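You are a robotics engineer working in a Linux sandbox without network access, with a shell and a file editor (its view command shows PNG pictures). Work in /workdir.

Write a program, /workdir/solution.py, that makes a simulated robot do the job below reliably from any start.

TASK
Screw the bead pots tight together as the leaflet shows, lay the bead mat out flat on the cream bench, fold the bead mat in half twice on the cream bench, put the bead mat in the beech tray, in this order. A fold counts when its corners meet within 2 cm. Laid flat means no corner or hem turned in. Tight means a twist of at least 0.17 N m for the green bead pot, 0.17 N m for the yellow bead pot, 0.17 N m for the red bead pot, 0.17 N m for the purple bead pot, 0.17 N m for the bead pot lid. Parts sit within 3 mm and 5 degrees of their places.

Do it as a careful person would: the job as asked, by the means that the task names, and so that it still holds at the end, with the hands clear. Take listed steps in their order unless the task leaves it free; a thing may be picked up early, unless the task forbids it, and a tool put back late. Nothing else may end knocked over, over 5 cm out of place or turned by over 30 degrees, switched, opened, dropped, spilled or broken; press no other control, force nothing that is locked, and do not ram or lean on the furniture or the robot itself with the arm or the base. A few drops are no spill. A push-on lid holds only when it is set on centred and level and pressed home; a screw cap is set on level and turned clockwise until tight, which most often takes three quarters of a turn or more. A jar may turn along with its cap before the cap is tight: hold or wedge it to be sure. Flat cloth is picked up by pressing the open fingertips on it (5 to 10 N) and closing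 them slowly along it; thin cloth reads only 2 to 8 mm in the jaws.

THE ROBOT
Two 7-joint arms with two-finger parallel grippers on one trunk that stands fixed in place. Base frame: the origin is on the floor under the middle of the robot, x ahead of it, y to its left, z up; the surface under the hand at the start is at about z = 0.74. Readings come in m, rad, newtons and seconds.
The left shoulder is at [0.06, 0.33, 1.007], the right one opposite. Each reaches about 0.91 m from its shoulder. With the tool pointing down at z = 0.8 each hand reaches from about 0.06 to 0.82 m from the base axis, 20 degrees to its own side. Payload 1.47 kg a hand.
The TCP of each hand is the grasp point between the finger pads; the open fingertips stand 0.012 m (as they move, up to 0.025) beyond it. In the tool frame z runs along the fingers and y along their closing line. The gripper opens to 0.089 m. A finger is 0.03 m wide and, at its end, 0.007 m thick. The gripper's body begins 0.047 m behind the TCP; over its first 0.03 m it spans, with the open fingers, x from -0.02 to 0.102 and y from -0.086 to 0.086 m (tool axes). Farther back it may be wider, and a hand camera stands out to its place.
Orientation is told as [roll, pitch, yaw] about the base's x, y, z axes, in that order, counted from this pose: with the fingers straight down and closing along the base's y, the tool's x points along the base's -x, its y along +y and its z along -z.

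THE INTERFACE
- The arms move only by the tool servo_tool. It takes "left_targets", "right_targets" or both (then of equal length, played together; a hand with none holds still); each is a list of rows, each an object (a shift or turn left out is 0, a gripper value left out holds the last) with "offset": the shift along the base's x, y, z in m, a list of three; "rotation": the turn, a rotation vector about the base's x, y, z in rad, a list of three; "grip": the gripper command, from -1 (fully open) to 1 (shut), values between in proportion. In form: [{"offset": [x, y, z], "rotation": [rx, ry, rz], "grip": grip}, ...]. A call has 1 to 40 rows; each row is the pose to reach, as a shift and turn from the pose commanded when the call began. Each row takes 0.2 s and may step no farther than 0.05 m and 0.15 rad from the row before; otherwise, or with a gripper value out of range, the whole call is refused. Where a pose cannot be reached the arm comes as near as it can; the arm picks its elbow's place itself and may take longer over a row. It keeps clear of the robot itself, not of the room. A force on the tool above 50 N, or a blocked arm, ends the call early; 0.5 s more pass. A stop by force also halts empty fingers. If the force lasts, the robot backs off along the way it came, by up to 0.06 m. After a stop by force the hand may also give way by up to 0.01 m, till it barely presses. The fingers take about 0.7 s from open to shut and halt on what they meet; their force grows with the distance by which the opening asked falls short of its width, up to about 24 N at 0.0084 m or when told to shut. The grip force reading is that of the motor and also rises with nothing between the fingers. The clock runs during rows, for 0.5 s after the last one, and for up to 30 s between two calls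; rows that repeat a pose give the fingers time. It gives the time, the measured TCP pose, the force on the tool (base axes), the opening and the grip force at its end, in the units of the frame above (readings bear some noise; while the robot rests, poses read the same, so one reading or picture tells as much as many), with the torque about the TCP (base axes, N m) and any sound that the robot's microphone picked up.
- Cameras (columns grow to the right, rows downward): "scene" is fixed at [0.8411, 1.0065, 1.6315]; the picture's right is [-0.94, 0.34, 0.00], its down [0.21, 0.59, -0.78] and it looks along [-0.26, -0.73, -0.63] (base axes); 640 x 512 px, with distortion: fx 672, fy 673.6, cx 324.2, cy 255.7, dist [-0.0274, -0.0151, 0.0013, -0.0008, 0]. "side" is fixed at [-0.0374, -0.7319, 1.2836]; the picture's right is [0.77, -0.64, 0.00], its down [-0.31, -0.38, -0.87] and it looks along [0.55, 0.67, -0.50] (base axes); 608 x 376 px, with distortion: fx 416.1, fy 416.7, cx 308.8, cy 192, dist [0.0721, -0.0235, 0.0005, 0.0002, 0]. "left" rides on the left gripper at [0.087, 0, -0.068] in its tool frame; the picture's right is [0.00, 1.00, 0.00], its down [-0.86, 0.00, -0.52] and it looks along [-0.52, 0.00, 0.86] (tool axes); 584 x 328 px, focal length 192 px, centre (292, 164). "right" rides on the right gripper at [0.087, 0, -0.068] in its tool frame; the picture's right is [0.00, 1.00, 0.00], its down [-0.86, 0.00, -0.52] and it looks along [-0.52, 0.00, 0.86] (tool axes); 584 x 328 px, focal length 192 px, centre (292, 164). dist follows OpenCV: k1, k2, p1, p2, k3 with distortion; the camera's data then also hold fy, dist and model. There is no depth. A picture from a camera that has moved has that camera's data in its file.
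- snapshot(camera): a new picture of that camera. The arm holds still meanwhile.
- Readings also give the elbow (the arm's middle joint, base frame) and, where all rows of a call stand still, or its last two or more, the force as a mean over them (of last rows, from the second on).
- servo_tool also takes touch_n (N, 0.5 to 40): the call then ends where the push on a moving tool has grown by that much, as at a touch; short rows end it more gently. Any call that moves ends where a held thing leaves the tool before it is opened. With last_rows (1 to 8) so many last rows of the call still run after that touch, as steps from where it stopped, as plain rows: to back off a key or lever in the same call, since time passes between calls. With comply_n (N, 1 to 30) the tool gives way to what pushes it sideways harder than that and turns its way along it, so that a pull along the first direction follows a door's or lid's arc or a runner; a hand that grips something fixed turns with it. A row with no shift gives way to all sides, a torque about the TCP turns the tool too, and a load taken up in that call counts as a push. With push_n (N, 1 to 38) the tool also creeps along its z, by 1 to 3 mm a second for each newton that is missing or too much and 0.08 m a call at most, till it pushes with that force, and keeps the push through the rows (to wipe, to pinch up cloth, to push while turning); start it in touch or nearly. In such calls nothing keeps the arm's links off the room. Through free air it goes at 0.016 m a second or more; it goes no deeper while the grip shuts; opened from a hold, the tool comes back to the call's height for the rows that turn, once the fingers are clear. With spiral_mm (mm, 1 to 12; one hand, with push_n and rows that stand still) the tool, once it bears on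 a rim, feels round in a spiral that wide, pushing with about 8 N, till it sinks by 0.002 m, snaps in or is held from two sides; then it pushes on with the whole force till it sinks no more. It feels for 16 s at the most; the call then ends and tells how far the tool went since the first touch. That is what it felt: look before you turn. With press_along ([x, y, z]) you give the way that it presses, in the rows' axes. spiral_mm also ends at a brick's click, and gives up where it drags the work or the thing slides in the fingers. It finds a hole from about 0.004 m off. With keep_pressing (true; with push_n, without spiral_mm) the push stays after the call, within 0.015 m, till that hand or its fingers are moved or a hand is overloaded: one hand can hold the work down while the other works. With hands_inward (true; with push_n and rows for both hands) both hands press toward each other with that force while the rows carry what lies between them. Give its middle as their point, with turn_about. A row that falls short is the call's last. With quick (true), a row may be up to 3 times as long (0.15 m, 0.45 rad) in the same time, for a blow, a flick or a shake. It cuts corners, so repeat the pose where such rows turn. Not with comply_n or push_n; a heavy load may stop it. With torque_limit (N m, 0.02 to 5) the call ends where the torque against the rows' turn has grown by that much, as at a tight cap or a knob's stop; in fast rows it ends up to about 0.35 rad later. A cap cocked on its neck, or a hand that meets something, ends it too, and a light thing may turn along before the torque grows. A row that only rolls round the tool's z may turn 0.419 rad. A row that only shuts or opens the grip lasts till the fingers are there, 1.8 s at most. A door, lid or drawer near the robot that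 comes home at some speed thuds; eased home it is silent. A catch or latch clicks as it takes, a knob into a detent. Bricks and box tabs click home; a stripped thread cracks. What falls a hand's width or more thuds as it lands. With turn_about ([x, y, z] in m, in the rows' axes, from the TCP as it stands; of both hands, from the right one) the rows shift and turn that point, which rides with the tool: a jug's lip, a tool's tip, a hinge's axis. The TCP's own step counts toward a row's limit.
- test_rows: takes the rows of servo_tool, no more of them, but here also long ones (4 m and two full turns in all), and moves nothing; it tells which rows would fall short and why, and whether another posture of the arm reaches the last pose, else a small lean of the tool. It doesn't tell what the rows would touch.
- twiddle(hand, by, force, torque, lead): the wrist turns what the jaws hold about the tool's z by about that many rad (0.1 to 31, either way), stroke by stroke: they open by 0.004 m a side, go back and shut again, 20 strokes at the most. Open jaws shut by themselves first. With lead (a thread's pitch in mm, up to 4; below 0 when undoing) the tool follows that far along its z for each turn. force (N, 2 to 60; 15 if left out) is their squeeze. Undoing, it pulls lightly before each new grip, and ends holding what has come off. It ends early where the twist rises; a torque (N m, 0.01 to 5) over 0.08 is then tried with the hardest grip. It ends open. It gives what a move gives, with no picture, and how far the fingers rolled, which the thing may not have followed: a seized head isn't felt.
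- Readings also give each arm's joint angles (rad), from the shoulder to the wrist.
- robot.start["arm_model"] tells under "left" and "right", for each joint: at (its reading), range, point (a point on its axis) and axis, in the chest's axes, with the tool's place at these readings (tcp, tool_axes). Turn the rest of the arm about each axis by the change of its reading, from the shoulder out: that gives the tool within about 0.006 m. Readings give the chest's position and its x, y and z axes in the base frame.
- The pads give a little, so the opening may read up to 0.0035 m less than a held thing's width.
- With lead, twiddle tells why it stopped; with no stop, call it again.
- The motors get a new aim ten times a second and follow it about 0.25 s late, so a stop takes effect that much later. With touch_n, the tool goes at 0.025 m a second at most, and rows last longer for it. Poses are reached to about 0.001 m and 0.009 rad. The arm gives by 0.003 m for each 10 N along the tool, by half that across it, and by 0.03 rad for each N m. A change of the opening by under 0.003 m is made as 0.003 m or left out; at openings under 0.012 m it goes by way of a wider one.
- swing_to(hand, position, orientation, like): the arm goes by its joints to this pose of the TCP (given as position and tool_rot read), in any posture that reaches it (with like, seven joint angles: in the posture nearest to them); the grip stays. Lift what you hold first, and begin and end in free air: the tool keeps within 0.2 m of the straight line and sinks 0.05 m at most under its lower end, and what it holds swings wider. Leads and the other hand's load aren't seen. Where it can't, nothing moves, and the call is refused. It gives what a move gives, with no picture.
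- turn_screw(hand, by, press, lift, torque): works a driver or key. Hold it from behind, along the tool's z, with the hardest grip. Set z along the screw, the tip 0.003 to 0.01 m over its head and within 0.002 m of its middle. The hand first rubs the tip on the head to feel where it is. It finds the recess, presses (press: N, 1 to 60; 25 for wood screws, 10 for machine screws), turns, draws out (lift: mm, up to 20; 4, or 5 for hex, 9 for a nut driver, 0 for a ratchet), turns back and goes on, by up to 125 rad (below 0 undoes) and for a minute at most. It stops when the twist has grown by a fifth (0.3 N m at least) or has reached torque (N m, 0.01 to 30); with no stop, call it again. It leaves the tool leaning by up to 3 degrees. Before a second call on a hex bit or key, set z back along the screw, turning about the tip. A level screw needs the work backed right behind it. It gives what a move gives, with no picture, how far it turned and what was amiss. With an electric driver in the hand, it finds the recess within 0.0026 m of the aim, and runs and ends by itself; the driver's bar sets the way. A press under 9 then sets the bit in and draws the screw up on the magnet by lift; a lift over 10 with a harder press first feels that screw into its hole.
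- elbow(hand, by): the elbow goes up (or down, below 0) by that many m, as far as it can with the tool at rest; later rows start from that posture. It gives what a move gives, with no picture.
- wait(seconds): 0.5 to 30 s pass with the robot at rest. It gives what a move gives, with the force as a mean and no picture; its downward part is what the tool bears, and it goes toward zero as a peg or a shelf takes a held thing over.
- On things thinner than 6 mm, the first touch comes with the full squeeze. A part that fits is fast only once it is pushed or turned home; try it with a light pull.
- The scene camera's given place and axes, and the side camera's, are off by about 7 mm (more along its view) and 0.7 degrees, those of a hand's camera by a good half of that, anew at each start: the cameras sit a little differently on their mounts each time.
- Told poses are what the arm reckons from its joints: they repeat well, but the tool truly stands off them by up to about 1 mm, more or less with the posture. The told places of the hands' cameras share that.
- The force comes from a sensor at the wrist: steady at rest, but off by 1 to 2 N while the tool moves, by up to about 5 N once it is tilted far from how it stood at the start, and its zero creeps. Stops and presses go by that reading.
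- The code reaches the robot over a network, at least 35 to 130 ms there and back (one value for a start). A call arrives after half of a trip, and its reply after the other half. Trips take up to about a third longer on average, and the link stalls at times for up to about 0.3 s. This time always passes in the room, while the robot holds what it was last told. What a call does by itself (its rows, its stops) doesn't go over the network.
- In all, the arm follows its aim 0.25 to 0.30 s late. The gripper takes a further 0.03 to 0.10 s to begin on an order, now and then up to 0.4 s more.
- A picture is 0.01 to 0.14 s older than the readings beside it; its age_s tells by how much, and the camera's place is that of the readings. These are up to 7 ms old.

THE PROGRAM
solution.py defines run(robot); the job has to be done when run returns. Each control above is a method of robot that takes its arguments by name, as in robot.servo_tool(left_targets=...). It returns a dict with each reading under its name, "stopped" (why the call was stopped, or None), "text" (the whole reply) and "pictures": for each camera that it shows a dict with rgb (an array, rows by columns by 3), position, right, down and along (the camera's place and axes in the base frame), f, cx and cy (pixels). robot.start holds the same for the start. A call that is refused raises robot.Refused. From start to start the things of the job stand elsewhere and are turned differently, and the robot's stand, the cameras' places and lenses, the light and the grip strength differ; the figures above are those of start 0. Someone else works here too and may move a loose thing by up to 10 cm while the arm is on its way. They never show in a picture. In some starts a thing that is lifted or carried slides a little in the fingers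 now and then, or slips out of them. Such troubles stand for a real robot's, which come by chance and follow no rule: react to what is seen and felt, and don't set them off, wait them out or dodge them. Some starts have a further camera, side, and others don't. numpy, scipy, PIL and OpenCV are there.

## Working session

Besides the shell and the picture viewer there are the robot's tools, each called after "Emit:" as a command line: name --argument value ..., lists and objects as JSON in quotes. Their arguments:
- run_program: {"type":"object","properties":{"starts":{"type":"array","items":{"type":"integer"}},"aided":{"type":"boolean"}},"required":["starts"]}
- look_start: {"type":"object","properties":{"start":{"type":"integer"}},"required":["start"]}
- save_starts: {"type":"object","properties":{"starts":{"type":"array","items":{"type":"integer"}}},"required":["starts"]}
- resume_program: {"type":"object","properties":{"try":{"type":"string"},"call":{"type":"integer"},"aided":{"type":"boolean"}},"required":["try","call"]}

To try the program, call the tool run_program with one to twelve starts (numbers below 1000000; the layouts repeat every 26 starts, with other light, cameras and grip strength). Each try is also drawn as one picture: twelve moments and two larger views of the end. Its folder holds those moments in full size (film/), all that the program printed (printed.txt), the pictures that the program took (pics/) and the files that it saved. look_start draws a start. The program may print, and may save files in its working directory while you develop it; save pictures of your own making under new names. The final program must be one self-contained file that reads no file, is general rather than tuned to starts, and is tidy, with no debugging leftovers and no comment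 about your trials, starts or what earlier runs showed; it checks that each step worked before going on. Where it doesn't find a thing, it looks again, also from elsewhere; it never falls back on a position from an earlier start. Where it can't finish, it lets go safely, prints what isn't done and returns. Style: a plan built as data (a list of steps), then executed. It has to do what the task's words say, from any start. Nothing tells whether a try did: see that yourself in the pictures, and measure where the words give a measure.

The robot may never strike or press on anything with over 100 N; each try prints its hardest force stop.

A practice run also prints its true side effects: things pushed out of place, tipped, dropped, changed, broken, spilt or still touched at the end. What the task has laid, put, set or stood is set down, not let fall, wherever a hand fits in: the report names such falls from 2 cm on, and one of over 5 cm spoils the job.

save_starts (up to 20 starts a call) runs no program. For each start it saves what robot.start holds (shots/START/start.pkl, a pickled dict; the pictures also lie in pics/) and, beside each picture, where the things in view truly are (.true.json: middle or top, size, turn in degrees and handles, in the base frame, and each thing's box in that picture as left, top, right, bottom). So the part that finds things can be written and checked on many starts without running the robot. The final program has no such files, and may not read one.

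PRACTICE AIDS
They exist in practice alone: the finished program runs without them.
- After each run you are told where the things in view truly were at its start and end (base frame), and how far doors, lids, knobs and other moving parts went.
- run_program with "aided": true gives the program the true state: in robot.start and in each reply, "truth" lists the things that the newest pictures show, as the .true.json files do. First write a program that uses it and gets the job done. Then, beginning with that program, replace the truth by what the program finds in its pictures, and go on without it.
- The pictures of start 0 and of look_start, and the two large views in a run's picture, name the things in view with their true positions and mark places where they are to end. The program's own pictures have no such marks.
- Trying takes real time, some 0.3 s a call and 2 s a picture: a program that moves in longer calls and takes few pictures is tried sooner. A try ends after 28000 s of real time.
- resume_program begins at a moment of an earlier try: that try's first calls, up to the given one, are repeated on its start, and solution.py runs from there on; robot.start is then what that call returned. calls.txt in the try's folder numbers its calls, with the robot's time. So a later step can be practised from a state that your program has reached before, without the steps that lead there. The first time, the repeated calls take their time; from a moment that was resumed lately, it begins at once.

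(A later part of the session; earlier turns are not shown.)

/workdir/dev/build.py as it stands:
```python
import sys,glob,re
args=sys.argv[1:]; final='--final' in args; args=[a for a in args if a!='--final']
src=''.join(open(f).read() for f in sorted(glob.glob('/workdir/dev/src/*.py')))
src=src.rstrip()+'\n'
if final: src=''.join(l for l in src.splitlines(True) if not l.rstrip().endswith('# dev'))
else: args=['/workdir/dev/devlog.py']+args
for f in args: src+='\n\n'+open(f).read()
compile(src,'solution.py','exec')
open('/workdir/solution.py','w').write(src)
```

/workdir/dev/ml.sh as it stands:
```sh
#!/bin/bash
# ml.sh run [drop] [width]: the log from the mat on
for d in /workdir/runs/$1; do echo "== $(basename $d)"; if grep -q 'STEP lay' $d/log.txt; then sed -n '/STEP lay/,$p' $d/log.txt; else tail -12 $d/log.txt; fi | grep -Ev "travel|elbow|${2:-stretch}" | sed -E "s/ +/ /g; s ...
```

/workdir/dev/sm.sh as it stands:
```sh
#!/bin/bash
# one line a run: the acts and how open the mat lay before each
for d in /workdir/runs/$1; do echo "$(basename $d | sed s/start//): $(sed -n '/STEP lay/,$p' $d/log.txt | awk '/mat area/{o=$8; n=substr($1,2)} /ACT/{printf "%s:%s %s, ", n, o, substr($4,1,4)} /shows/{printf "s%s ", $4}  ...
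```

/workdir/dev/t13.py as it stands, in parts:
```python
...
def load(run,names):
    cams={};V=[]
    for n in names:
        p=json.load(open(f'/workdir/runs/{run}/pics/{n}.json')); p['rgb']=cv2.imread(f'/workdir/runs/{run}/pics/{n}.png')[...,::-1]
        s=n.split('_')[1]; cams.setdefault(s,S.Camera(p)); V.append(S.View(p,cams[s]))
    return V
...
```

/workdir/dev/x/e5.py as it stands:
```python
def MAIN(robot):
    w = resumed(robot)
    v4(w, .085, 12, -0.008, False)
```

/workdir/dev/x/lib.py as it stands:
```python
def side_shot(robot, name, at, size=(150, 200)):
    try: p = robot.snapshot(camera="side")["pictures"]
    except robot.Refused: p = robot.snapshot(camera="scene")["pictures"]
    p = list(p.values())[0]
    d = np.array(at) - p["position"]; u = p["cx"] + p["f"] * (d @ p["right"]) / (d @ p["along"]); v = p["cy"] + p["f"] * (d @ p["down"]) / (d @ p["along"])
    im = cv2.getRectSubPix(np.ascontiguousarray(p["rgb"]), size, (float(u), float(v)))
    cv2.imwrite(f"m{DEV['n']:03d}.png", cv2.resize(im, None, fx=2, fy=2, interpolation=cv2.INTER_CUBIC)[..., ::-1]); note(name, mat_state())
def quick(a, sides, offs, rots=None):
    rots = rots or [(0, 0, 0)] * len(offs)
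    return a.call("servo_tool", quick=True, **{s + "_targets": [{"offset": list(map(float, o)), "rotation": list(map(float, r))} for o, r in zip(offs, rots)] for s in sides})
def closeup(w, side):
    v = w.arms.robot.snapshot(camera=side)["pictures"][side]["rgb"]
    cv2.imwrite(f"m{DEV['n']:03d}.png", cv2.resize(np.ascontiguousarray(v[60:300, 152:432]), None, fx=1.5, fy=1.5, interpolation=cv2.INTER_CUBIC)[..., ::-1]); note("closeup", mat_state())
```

```bash
cd /workdir/dev; ./sm.sh '051_*'; ./ml.sh 051_start8 'shows|hems|span|hung' 170 | sed -n '/STEP fold the/,$p' | head -40
```

```text
051_1: r 65:0.28 diag, [0.34] 99:0.33 hem, [0.25] 123:0.52 diag, [0.37] s0.15 s0.205 154:0.57 hem, [0.25] 185:0.84 hem, [0.28] 210:0.96 smoo, 220:0.88 smoo, 230:0.86 hem, [0.26] 256:0.91 smoo, <    raise Trouble("the bead mat would no> <<run_path>.Trouble: the bead mat would n> end 0.91 546s]
051_10: 69:0.23 diag, [0.31] 102:0.32 hem, r [0.30] 134:0.53 hem, [0.24] s0.147 s0.27 157:0.6 hem, [0.26] 184:0.58 diag, r [0.34] 217:0.48 hem, [0.25] 242:0.73 hem, r r <! servo_tool stopped in row 2 (right han> <! servo_tool stopped in row 11 (right ha> <setback> r <! servo_tool stopped in row 1 (left hand> r 267:0.23 diag, r [0.25] 303:0.59 diag, r <setback> <    raise Trouble("the bead mat would no> <<run_path>.Trouble: the bead mat would n> end 0.19 647s]
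051_11: 55:0.26 diag, [0.38] s0.17 s0.15 89:0.47 hem, [0.27] 122:0.9 smoo, 132:0.82 smoo, 142:0.88 smoo, 152:0.83 hem, [0.27] 175:0.95 smoo, 185:0.89 smoo, 195:0.85 smoo, <    raise Trouble("the bead mat would no> <<run_path>.Trouble: the bead mat would n> end 0.85 393s]
051_13: 76:0.25 diag, [0.37] s0.203 s0.108 109:0.55 hem, [0.29] 142:0.98 smoo, 152:0.88 hem, [0.28] 177:0.96 smoo, 187:0.89 hem, [0.25] 213:0.94 smoo, 223:0.86 hem, [0.22] 246:0.93 smoo, <    raise Trouble("the bead mat would no> <<run_path>.Trouble: the bead mat would n> end 0.93 462s]
051_18: 70:0.28 diag, r r r r r [0.38] slip 116:0.36 diag, r [0.37] 155:0.3 hem, r slip <setback> 171:0.29 diag, r r r [0.38] 212:0.4 diag, r r r r r [0.38] 259:0.31 diag, [0.36] slip <setback> s0.136 s0.572 291:0.56 hem, [0.25] 323:0.68 hem, [0.23] s0.289 s0.242 346:0.74 hem, [0.29] <    raise Trouble("the bead mat would no> <<run_path>.Trouble: the bead mat would n> end 0.74 754s]
051_21: <    raise Trouble(f"the {part.name} is n> <<run_path>.Trouble: the blue bead pot is> end  51s]
051_3: 63:0.28 diag, [0.38] s0.43 s0.145 109:0.61 hem, [0.27] 139:0.98 smoo, 149:0.92 smoo, 159:0.89 smoo, 169:0.9 hem, [0.26] 191:0.97 smoo, 201:0.89 smoo, 211:0.91 smoo, <    raise Trouble("the bead mat would no> <<run_path>.Trouble: the bead mat would n> end 0.91 421s]
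051_5: 61:0.24 diag, [0.37] 93:0.49 hem, [0.29] 126:0.83 hem, [0.26] 148:0.88 hem, [0.28] 172:0.96 smoo, 182:0.84 hem, [0.25] 206:0.97 smoo, 216:0.92 smoo, 242:0.86 smoo, <    raise Trouble("the bead mat would no> <<run_path>.Trouble: the bead mat would n> end 0.86 469s]
051_6: 56:0.28 diag, [0.34] s0.352 s0.094 89:0.51 hem, [0.27] r 131:0.96 smoo, r 142:0.92 smoo, 152:0.88 smoo, 162:0.91 hem, r [0.29] 190:0.93 smoo, 200:0.91 smoo, 210:0.86 smoo, <    raise Trouble("the bead mat would no> <<run_path>.Trouble: the bead mat would n> end 0.86 412s]
051_7: 65:0.3 diag, [0.34] s0.569 s0.158 98:0.5 hem, [0.25] 130:0.85 hem, [0.26] 158:0.84 smoo, 168:0.8 smoo, 178:0.81 smoo, 188:0.8 hem, [0.29] 220:0.97 smoo, 230:0.93 smoo, <    raise Trouble("the bead mat would no> <<run_path>.Trouble: the bead mat would n> end 0.93 451s]
051_8: 65:0.29 diag, [0.35] s0.279 s0.181 97:0.56 hem, [0.26] 123:0.98 FLAT 142:GAP8 162:GAP29 tray-0.012 178:GAP40 <setback the corners of the fold do not m> 181:0.26 diag, [0.15] <! servo_tool stopped in row 6 (right han> 212:0.33 hem, [0.19] 239:0.36 diag, [0.37] 281:0.62 hem, [0.28] 306:0.89 smoo, 316:0.81 hem, [0.29] 347:0.9 smoo, 373:0.91 smoo, 399:0.9 smoo, <    raise Trouble("the bead mat would no> <<run_path>.Trouble: the bead mat would n> end 0.9 810s]
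051_9: 60:0.25 diag, [0.22] 90:0.33 hem, [0.30] 120:0.51 hem, [0.28] 148:0.55 diag, r [0.33] s0.157 s0.124 183:0.53 hem, [0.28] 213:0.49 diag, [0.32] s1.069 s0.424 248:0.46 hem, [0.27] s0.568 s3.567 280:0.59 hem, [0.28] 311:0.72 hem, [0.26] <    raise Trouble("the bead mat would no> <<run_path>.Trouble: the bead mat would n> end 0.72 684s]
123 STEP fold the once
128 mat area 1.008 True open 0.98 top 12 [354,346,244,253,431,427] [[294,171,7],[312,-182,1],[564,-165,9],[538,180,8]]
133 pinched {left: (0.0023,0.0341),right: (0.0023,0.0342)}
136 laid open 0.49 top 22 [355,356,7,10,360,351] [[416,175,7],[419,-180,3],[427,-185,1],[417,171,1]]
142 mat area 0.517 True open 0.51 top 15 [355,355,8,8,360,351] [[420,174,8],[432,-181,3],[439,-185,1],[421,170,1]]
142 folded? [10.9 6.5] 0.517 9 GAP 8
142 STEP fold the again
147 mat area 0.516 True open 0.51 top 15 [355,355,8,8,360,351] [[420,174,8],[432,-181,3],[439,-185,1],[421,170,1]]
152 pinched {left: (0.004,0.03)}
156 laid open 0.22 top 41 [23,12,10,28,12,17] [[397,96,11],[386,79,1],[406,99,4],[396,93,2]]
162 mat area 0.249 True open 0.25 top 33 [18,17,9,29,16,13] [[394,58,10],[386,45,1],[407,65,4],[394,55,2]]
162 folded? [7.1 4.6] 0.249 12 GAP 29
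162 STEP put the in the tray
167 mat area 0.243 True open 0.25 top 33 [18,17,9,29,16,13] [[394,58,10],[386,45,1],[407,65,4],[394,55,2]]
172 pinched {right: (0.002,0.0405)}
178 mat area 0.266 True open 0.26 top 40 [18,16,26,25,40,9] [[370,-344,14],[382,-334,6],[395,-313,10],[387,-326,7]]
178 in tray -0.0118
178 folded? [21. 15.] 0.266 27 GAP 40
178 setback the corners of the fold do not meet
178 STEP lay the out flat
181 mat area 0.278 True open 0.26 top 40 [18,16,26,25,40,9] [[370,-344,14],[382,-334,6],[395,-313,10],[387,-326,7]]
181 flat? 0.278 [154. 144. 188. 137.] 29 False
181 ACT diagonal
187 pinched {left: (0.004,0.0378)}
191 laid open 0.2 top 51 [95,12,17,103,26,104] [[411,375,1],[396,281,2],[425,378,23],[424,381,11]]
194 mat area 0.189 True open 0.2 top 51 [94,12,17,102,26,103] [[411,375,1],[396,282,2],[425,378,23],[424,381,11]]
198 pinched {right: (0.0023,0.0369)}
204 laid open 0.28 top 41 [224,13,16,236,22,238] [[492,85,5],[350,-88,6],[506,89,22],[505,93,10]]
208 ! servo_tool stopped in row 6 (right hand): the force on the tool passed its limit at 72 N (the readings are from after the stop) (hand on the other arm); the command
212 mat area 0.328 True open 0.33 top 36 [227,11,31,253,30,251] [[465,81,7],[348,-113,2],[490,96,1],[494,91,10]]
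212 flat? 0.328 [106. 165. 141. 185.] 65 False
212 ACT hem
217 pinched {left: (0.0056,0.0381),right: (0.0023,0.0341)}
231 laid open 0.32 top 49 [215,17,19,219,12,214] [[302,102,18],[321,-111,1],[298,107,8],[313,103,2]]
239 mat area 0.357 True open 0.36 top 41 [249,30,26,246,14,254] [[303,114,13],[326,-134,1],[297,110,1],[325,120,1]]
239 flat? 0.357 [103. 182. 106. 153.] 72 False
239 ACT diagonal
244 pinched {left: (0.0,0.0341)}
248 pinched {left: (0.0032,0.0325)}
253 laid open 0.49 top 57 [330,163,236,209,243,367] [[272,90,1],[423,383,18],[495,187,1],[499,24,1]]
```

```bash
cd /workdir/dev; cat ex.sh; cat x/f.py; grep -E "hung|pinched" /workdir/runs/051_start8/log.txt | sed -n 5,9p | cut -c1-200; python3 - <<'E'
import json,glob
f=sorted(glob.glob('/workdir/runs/051_start8/*'))
print([x.split('/')[-1] for x in f if not x.endswith(('png','npz'))])
E
cat /workdir/runs/051_start8/printed.txt | head -20; nproc
```

```text
#!/bin/bash
# ex.sh 'python statement': a resumed experiment
cd /workdir/dev; printf 'def MAIN(robot):\n    w = resumed(robot)\n    %s\n' "$1" > x/e5.py; python3 build.py x/lib.py x/bed.py x/f.py x/e5.py
def v1(w, width, force, shift, edge):
    s, a = w.scene, w.arms
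    strip = see_mat(w).box
    w.rest("right")
    pinch(w, {"left": Pinch(strip.place((0.0, shift)), toward(strip.yaw), width, yaw=0.0)}, force=force)
    x0, y = s.bench.low[0], mat_line(s)
    if edge:
        hang_by_one(w, "left", np.array([x0 - .03, y]), MAT_LONG / 2 + 0.04, math.pi - strip.yaw)
        note("hung", mat_state(True)); p = a.pose("left")
        move_mat(w, {"left": [p.over((x0 + d, y), h) for d, h in ((-.03, .13), (.10, DRAG_HEIGHT + .012), (.24, DRAG_HEIGHT))]}, .022, 1)
        s.mat_at = np.array([x0 + .16, y]); slip_off(w, ALONG_X, 0.0)
    else:
        end = np.array([x0 + .15, y - .08])
        hang_by_one(w, "left", end + 0.34 * ALONG_Y, MAT_LONG / 2 + 0.04, math.pi / 2 - strip.yaw)
        lay_down(w, "left", -ALONG_Y, 0.34); slip_off(w, -ALONG_Y, 0.0)
    folded_to(see_mat(w), (MAT_LONG / 2, MAT_SHORT / 2)); note("GAP", gaps())
def probe(w, width, force, shift, steps=8):
    s, a = w.scene, w.arms
    strip = see_mat(w).box
    w.rest("right")
    touch_down(w, touch_poses(w, {"left": (strip.place((0.0, shift)), toward(strip.yaw))}, width, {"left": 0.0}))
    work_jaws(a, {"left": np.zeros(2)}, np.linspace(width, 0, steps), force)
    closeup(w, "left"); w.pinches["left"] = None
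    a.go("left", a.pose("left").raised(.012)); note("pinched", width, force, shift, a.opening("left"))
    a.go("left", a.pose("left").raised(.04), settle=1); side_shot(w.arms.robot, "up", a.at("left") - (0, 0, .04), (130, 100))
    a.go("left", a.pose("left").raised(.14), step=.025, settle=3); side_shot(w.arms.robot, "hung", a.at("left") - (0, 0, .1), (130, 130)); note("GAP", gaps(), a.opening("left"))
def v4(w, width, force, shift, edge, wipe=.045):
    s, a = w.scene, w.arms
    strip = see_mat(w).box
    w.rest("right")
    touch_down(w, touch_poses(w, {"left": (strip.place((0.0, shift)), toward(strip.yaw))}, width, {"left": 0.0}))
    work_jaws(a, {"left": np.zeros(2)}, np.linspace(width, 0, 12), force)
    closeup(w, "left"); w.pinches["left"] = None
    a.go("left", a.pose("left").raised(.012)); note("pinched", width, force, shift, a.opening("left"))
    x0, y = s.bench.low[0], mat_line(s)
    if edge:
        hang_by_one(w, "left", np.array([x0 - .03, y]), .19, math.pi - strip.yaw)
        side_shot(w.arms.robot, "hung", a.at("left") - (0, 0, .1), (130, 130)); p = a.pose("left")
        move_mat(w, {"left": [p.over((x0 + d, y), h) for d, h in ((-.03, .10), (.07, DRAG_HEIGHT + .012), (.21, DRAG_HEIGHT))]}, .022, 1)
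        note("laid", mat_state(True))
        s.mat_at = np.array([x0 + .16, y]); slip_off(w, ALONG_X, wipe)
    else:
        end = np.array([x0 + .15, y - .05])
        hang_by_one(w, "left", end + 0.3 * ALONG_Y, .185, math.pi / 2 - strip.yaw)
        side_shot(w.arms.robot, "hung", a.at("left") - (0, 0, .1), (130, 130))
        lay_down(w, "left", -ALONG_Y, 0.3); slip_off(w, -ALONG_Y, wipe)
    folded_to(see_mat(w), (MAT_LONG / 2, MAT_SHORT / 2)); note("GAP", gaps())
[133 287s] pinched {'left': (0.0023, 0.0341), 'right': (0.0023, 0.0342)}
[152 328s] pinched {'left': (0.004, 0.03)}
[154 332s] hung open 0.06 top 194 d01,23,03,12,02,13 [32, 14, 23, 18, 31, 13] [[373,268,20],[371,236,21],[379,241,6],[379,246,19]]
[172 361s] pinched {'right': (0.002, 0.0405)}
[187 398s] pinched {'left': (0.004, 0.0378)}
['calls.txt', 'film', 'log.txt', 'pics', 'printed.txt', 'solution.py']
<run_path>.Trouble: the bead mat would not lie flat
2
```

```bash
cd /workdir; ls; python3 - <<'E'
import json,glob
f=sorted(glob.glob('/workdir/shots/8/pics/*scene*.true.json'))[0]
d=json.load(open(f))
for t in (d if isinstance(d,list) else d.get('things',d)):
    if 'mat' in t['name'] or 'tray' in t['name']: print(t)
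E
grep -n "def put_down" -A25 dev/src/60_pots.py | head -60
```

```text
dev
pics
runs
shots
solution.py
start0
view
{'name': 'bead mat', 'centre': [0.498, 0.227, 0.758], 'corners': [[0.474, 0.122, 0.753], [0.556, 0.137, 0.76], [0.525, 0.357, 0.741], [0.441, 0.303, 0.741]], 'top_z': 0.794, 'own_corners': [[0.525, 0.357, 0.741], [0.528, 0.238, 0.754], [0.513, 0.171, 0.786], [0.573, 0.285, 0.741]], 'lies_open': 0.29, 'box': [274, 143, 335, 190]}
{'name': 'beech tray', 'top': [0.439, -0.409, 0.745], 'size': [0.22, 0.25], 'yaw': -82.0}
{'name': 'beech tray', 'centre': [0.439, -0.409, 0.752], 'size': [0.23, 0.26, 0.025], 'yaw': -82.0, 'tilt': 0, 'foot_top_z': [0.74, 0.765], 'box': [259, 291, 462, 453]}
95:def put_down(worker, side, part, xy):
96-    """Sets what a hand holds on the bench; returns whether it got there."""
97-    arms = worker.arms
98-    pose, hang = arms.pose(side), worker.hang[side]
99-    low, high = yaw_range(side, xy)
100-    poses = [pose.over(xy, hang + 0.012, yaw=yaw) for yaw in np.linspace(low, high, 23)]
101-    gaps = worker.scene.gap(hand_balls([pose.raised(-0.012) for pose in poses], 0.07)).min(1)
102-    costs = [200 * max(0.025 - gap, 0) + 0.3 * abs(goal.yaw - pose.yaw) + 99 * (not reaches(side, goal))
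103-             for goal, gap in zip(poses, gaps)]
104-    if not carry(worker, side, part, poses[np.argmin(costs)]) and not holds(worker, side):
105-        return False
106-    arms.go(side, arms.pose(side).raised(-0.024), step=0.004, touch_n=3)
107-    worker.moved(part, arms.at(side))
108-    let_go(worker, side)
109-    return dist(worker.scene.places[part], xy) < 0.02
110-
111-
112-def upright_reach(side, xy, margin=0.025):
113-    """Whether a hand reaches a place (or places) with its fingers down, from the bench to over the tower."""
114-    return np.minimum(*(spare_reach(side, above(xy, height)) for height in (0.03, 0.22))) > margin
115-
116-
117-def hands_for(xy):
118-    return [side for side in SIDES if upright_reach(side, xy, REACH_MARGIN)]
119-
120-
```

```bash
cd /workdir/runs; for d in 051_start*; do awk -v d=${d#051_start} '/mat area/{o=$8; t=$10; s=$0; sub(/.*02,13 /,"",s); sub(/\] \[\[.*/,"]",s); n=$1} /flat\?/{ if (o>=0.82){ $1="";$2="";$3=""; print d, n, o, "top" t, s, $0}}' $d/log.txt; done | sed 's/, /,/g; s/\. / /g; s/  */ /g' | head -60
```

```text
1 [185 0.84 top24 [315,345,176,234,425,346] 0.825 [23 20 14 74.] 32 False
1 [210 0.96 top23 [349,347,236,241,430,413] 0.953 [ 8 16 12 20.] 12 True
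1 [220 0.88 top18 [339,310,250,244,394,421] 0.878 [18 12 47 7.] 19 True
1 [230 0.86 top16 [322,345,247,245,438,389] 0.86 [31 14 12 10.] 19 False
1 [256 0.91 top20 [339,342,243,179,403,396] 0.911 [ 2 44 14 15.] 16 False
11 [122 0.9 top32 [341,349,237,216,406,419] 0.901 [18 24 16 20.] 21 False
11 [132 0.82 top19 [307,348,237,250,438,376] 0.825 [48 3 12 18.] 30 True
11 [142 0.88 top20 [327,350,232,252,410,422] 0.892 [30 0 6 19.] 21 True
11 [152 0.83 top16 [311,349,239,251,439,380] 0.83 [47 2 9 13.] 31 True
11 [175 0.95 top16 [351,353,254,233,432,423] 0.972 [ 3 22 4 -2.] 6 True
11 [185 0.89 top15 [330,342,240,252,404,428] 0.902 [26 4 14 12.] 15 True
11 [195 0.85 top18 [318,341,245,251,436,388] 0.869 [36 4 16 8.] 25 True
13 [142 0.98 top17 [353,329,197,252,433,379] 0.976 [ 5 6 3 38.] 28 False
13 [152 0.88 top17 [316,320,196,251,401,375] 0.891 [40 6 15 41.] 31 False
13 [177 0.96 top12 [347,329,207,255,425,392] 0.972 [12 3 16 23.] 16 False
13 [187 0.89 top18 [311,318,207,254,400,379] 0.889 [46 5 48 3.] 36 False
13 [213 0.94 top12 [346,323,206,252,425,383] 0.952 [12 6 26 20.] 20 False
13 [223 0.86 top21 [296,315,209,252,396,368] 0.862 [58 7 50 2.] 36 False
13 [246 0.93 top30 [348,322,193,255,423,378] 0.942 [11 2 34 32.] 22 False
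3 [139 0.98 top8 [347,353,253,256,435,431] 0.994 [10 2 8 4.] 6 True
3 [149 0.92 top8 [330,348,250,254,404,440] 0.937 [27 2 12 9.] 9 True
3 [159 0.89 top11 [329,349,250,252,441,401] 0.902 [29 8 11 6.] 12 True
3 [169 0.9 top11 [323,347,246,254,408,428] 0.9 [35 4 14 12.] 14 True
3 [191 0.97 top13 [353,352,238,256,430,431] 0.978 [ 3 4 6 20.] 7 True
3 [201 0.89 top14 [318,345,251,252,439,392] 0.897 [38 7 14 6.] 18 True
3 [211 0.91 top10 [324,344,251,253,405,431] 0.91 [31 3 14 6.] 15 True
5 [126 0.83 top19 [341,205,224,251,425,235] 0.827 [ 10 5 128 -22.] 16 False
5 [148 0.88 top25 [348,221,231,250,431,277] 0.872 [ 6 6 98 -13.] 18 False
5 [172 0.96 top15 [321,356,259,234,437,398] 0.958 [16 43 4 2.] 20 False
5 [182 0.84 top22 [319,328,252,222,421,379] 0.829 [43 26 32 9.] 19 False
5 [206 0.97 top12 [346,348,256,248,430,428] 0.976 [14 12 9 4.] 8 True
5 [216 0.92 top9 [329,339,252,253,401,436] 0.908 [28 8 18 6.] 10 True
5 [242 0.86 top22 [312,346,253,251,434,393] 0.853 [44 7 12 8.] 24 True
6 [131 0.96 top24 [348,346,222,250,434,405] 0.963 [ 6 4 6 22.] 19 True
6 [142 0.92 top16 [328,349,245,252,408,431] 0.941 [25 2 5 2.] 18 True
6 [152 0.88 top19 [314,344,247,252,437,387] 0.884 [38 5 -0 2.] 25 True
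6 [162 0.91 top16 [329,342,242,253,402,431] 0.929 [24 2 7 4.] 13 True
6 [190 0.93 top16 [354,336,234,249,429,413] 0.961 [-2 6 18 15.] 10 True
6 [200 0.91 top15 [331,343,243,255,404,433] 0.928 [23 -2 12 6.] 13 True
6 [210 0.86 top20 [309,343,245,253,435,382] 0.873 [44 1 2 4.] 28 True
7 [130 0.85 top33 [341,240,256,234,342,407] 0.857 [22 15 52 2.] 19 False
7 [158 0.84 top32 [324,241,255,221,342,389] 0.868 [34 4 60 -0.] 10 True
7 [220 0.97 top8 [345,350,253,250,434,425] 0.984 [12 4 6 4.] 7 True
7 [230 0.93 top8 [330,346,252,251,403,439] 0.936 [25 2 9 4.] 9 True
8 [123 0.98 top12 [354,346,244,253,431,427] 1.008 [ 1 -0 5 6.] 5 True
8 [306 0.89 top31 [344,339,254,176,370,430] 0.907 [14 0 38 44.] 23 False
8 [347 0.9 top25 [353,353,256,191,423,410] 0.911 [ 4 1 2 63.] 18 True
8 [373 0.91 top13 [334,343,245,251,409,430] 0.917 [22 10 11 5.] 12 True
8 [399 0.9 top13 [333,345,250,248,439,401] 0.886 [22 6 10 34.] 15 True
```

```bash
cd /workdir/dev; cp -r src /tmp/src_051; cat sub.py; grep -n "class Box" -A40 src/30_find.py | head -60
```

```text
def sub(p,*pairs):
    p='/workdir/dev/src/'+p; s=open(p).read()
    for a,b in pairs:
        assert s.count(a)==1,(p,a,s.count(a))
        s=s.replace(a,b)
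    open(p,'w').write(s)
def between(p,a,b,new):
    p='/workdir/dev/src/'+p; s=open(p).read(); i=s.index(a); j=s.index(b,i) if b else len(s)
    open(p,'w').write(s[:i]+new+s[j:])
4:class Box:
5-    """A rectangle on the bench plane; the first of its sizes runs along its yaw."""
6-    centre: np.ndarray
7-    size: np.ndarray
8-    yaw: float = 0.0
9-
10-    def local(self, xy):
11-        return (np.asarray(xy)[..., :2] - self.centre) @ np.array([toward(self.yaw), toward(self.yaw + math.pi / 2)]).T
12-
13-    def outside(self, xy):
14-        """The distance from the rim, below zero within."""
15-        over = np.abs(self.local(xy)) - self.size / 2
16-        return np.linalg.norm(np.maximum(over, 0), axis=-1) + np.minimum(over.max(-1), 0)
17-
18-    def place(self, local):
19-        return self.centre + np.asarray(local) @ np.array([toward(self.yaw), toward(self.yaw + math.pi / 2)])
20-
21-    @property
22-    def corners(self):
23-        return self.place(np.array([(1, 1), (-1, 1), (-1, -1), (1, -1)]) * self.size / 2)
24-
25-    @property
26-    def low(self):
27-        return self.centre - self.size / 2
28-
29-    @property
30-    def high(self):
31-        return self.centre + self.size / 2
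32-
33-
34-def fused(views, grid, image, height=0.0):
35-    """The mean over the views of image(view) on the grid, and how many views see each cell."""
36-    points = above(grid.points, height)
37-    seen = [view.sample(view.clear, points) for view in views]
38-    total = sum(view.sample(image(view), points) * weight for view, weight in zip(views, seen))
39-    return total / np.maximum(sum(seen), 1e-3), sum(seen)
40-
41-
42-def fit_box(grid, evidence, size, yaws, depth=np.inf):
43-    """The rectangle with most evidence just inside its rim and least just outside, judged up to a depth."""
44-    offsets = Grid.around((0, 0), math.ceil((np.linalg.norm(size) / 2 + 0.05) / grid.cell) * grid.cell
```

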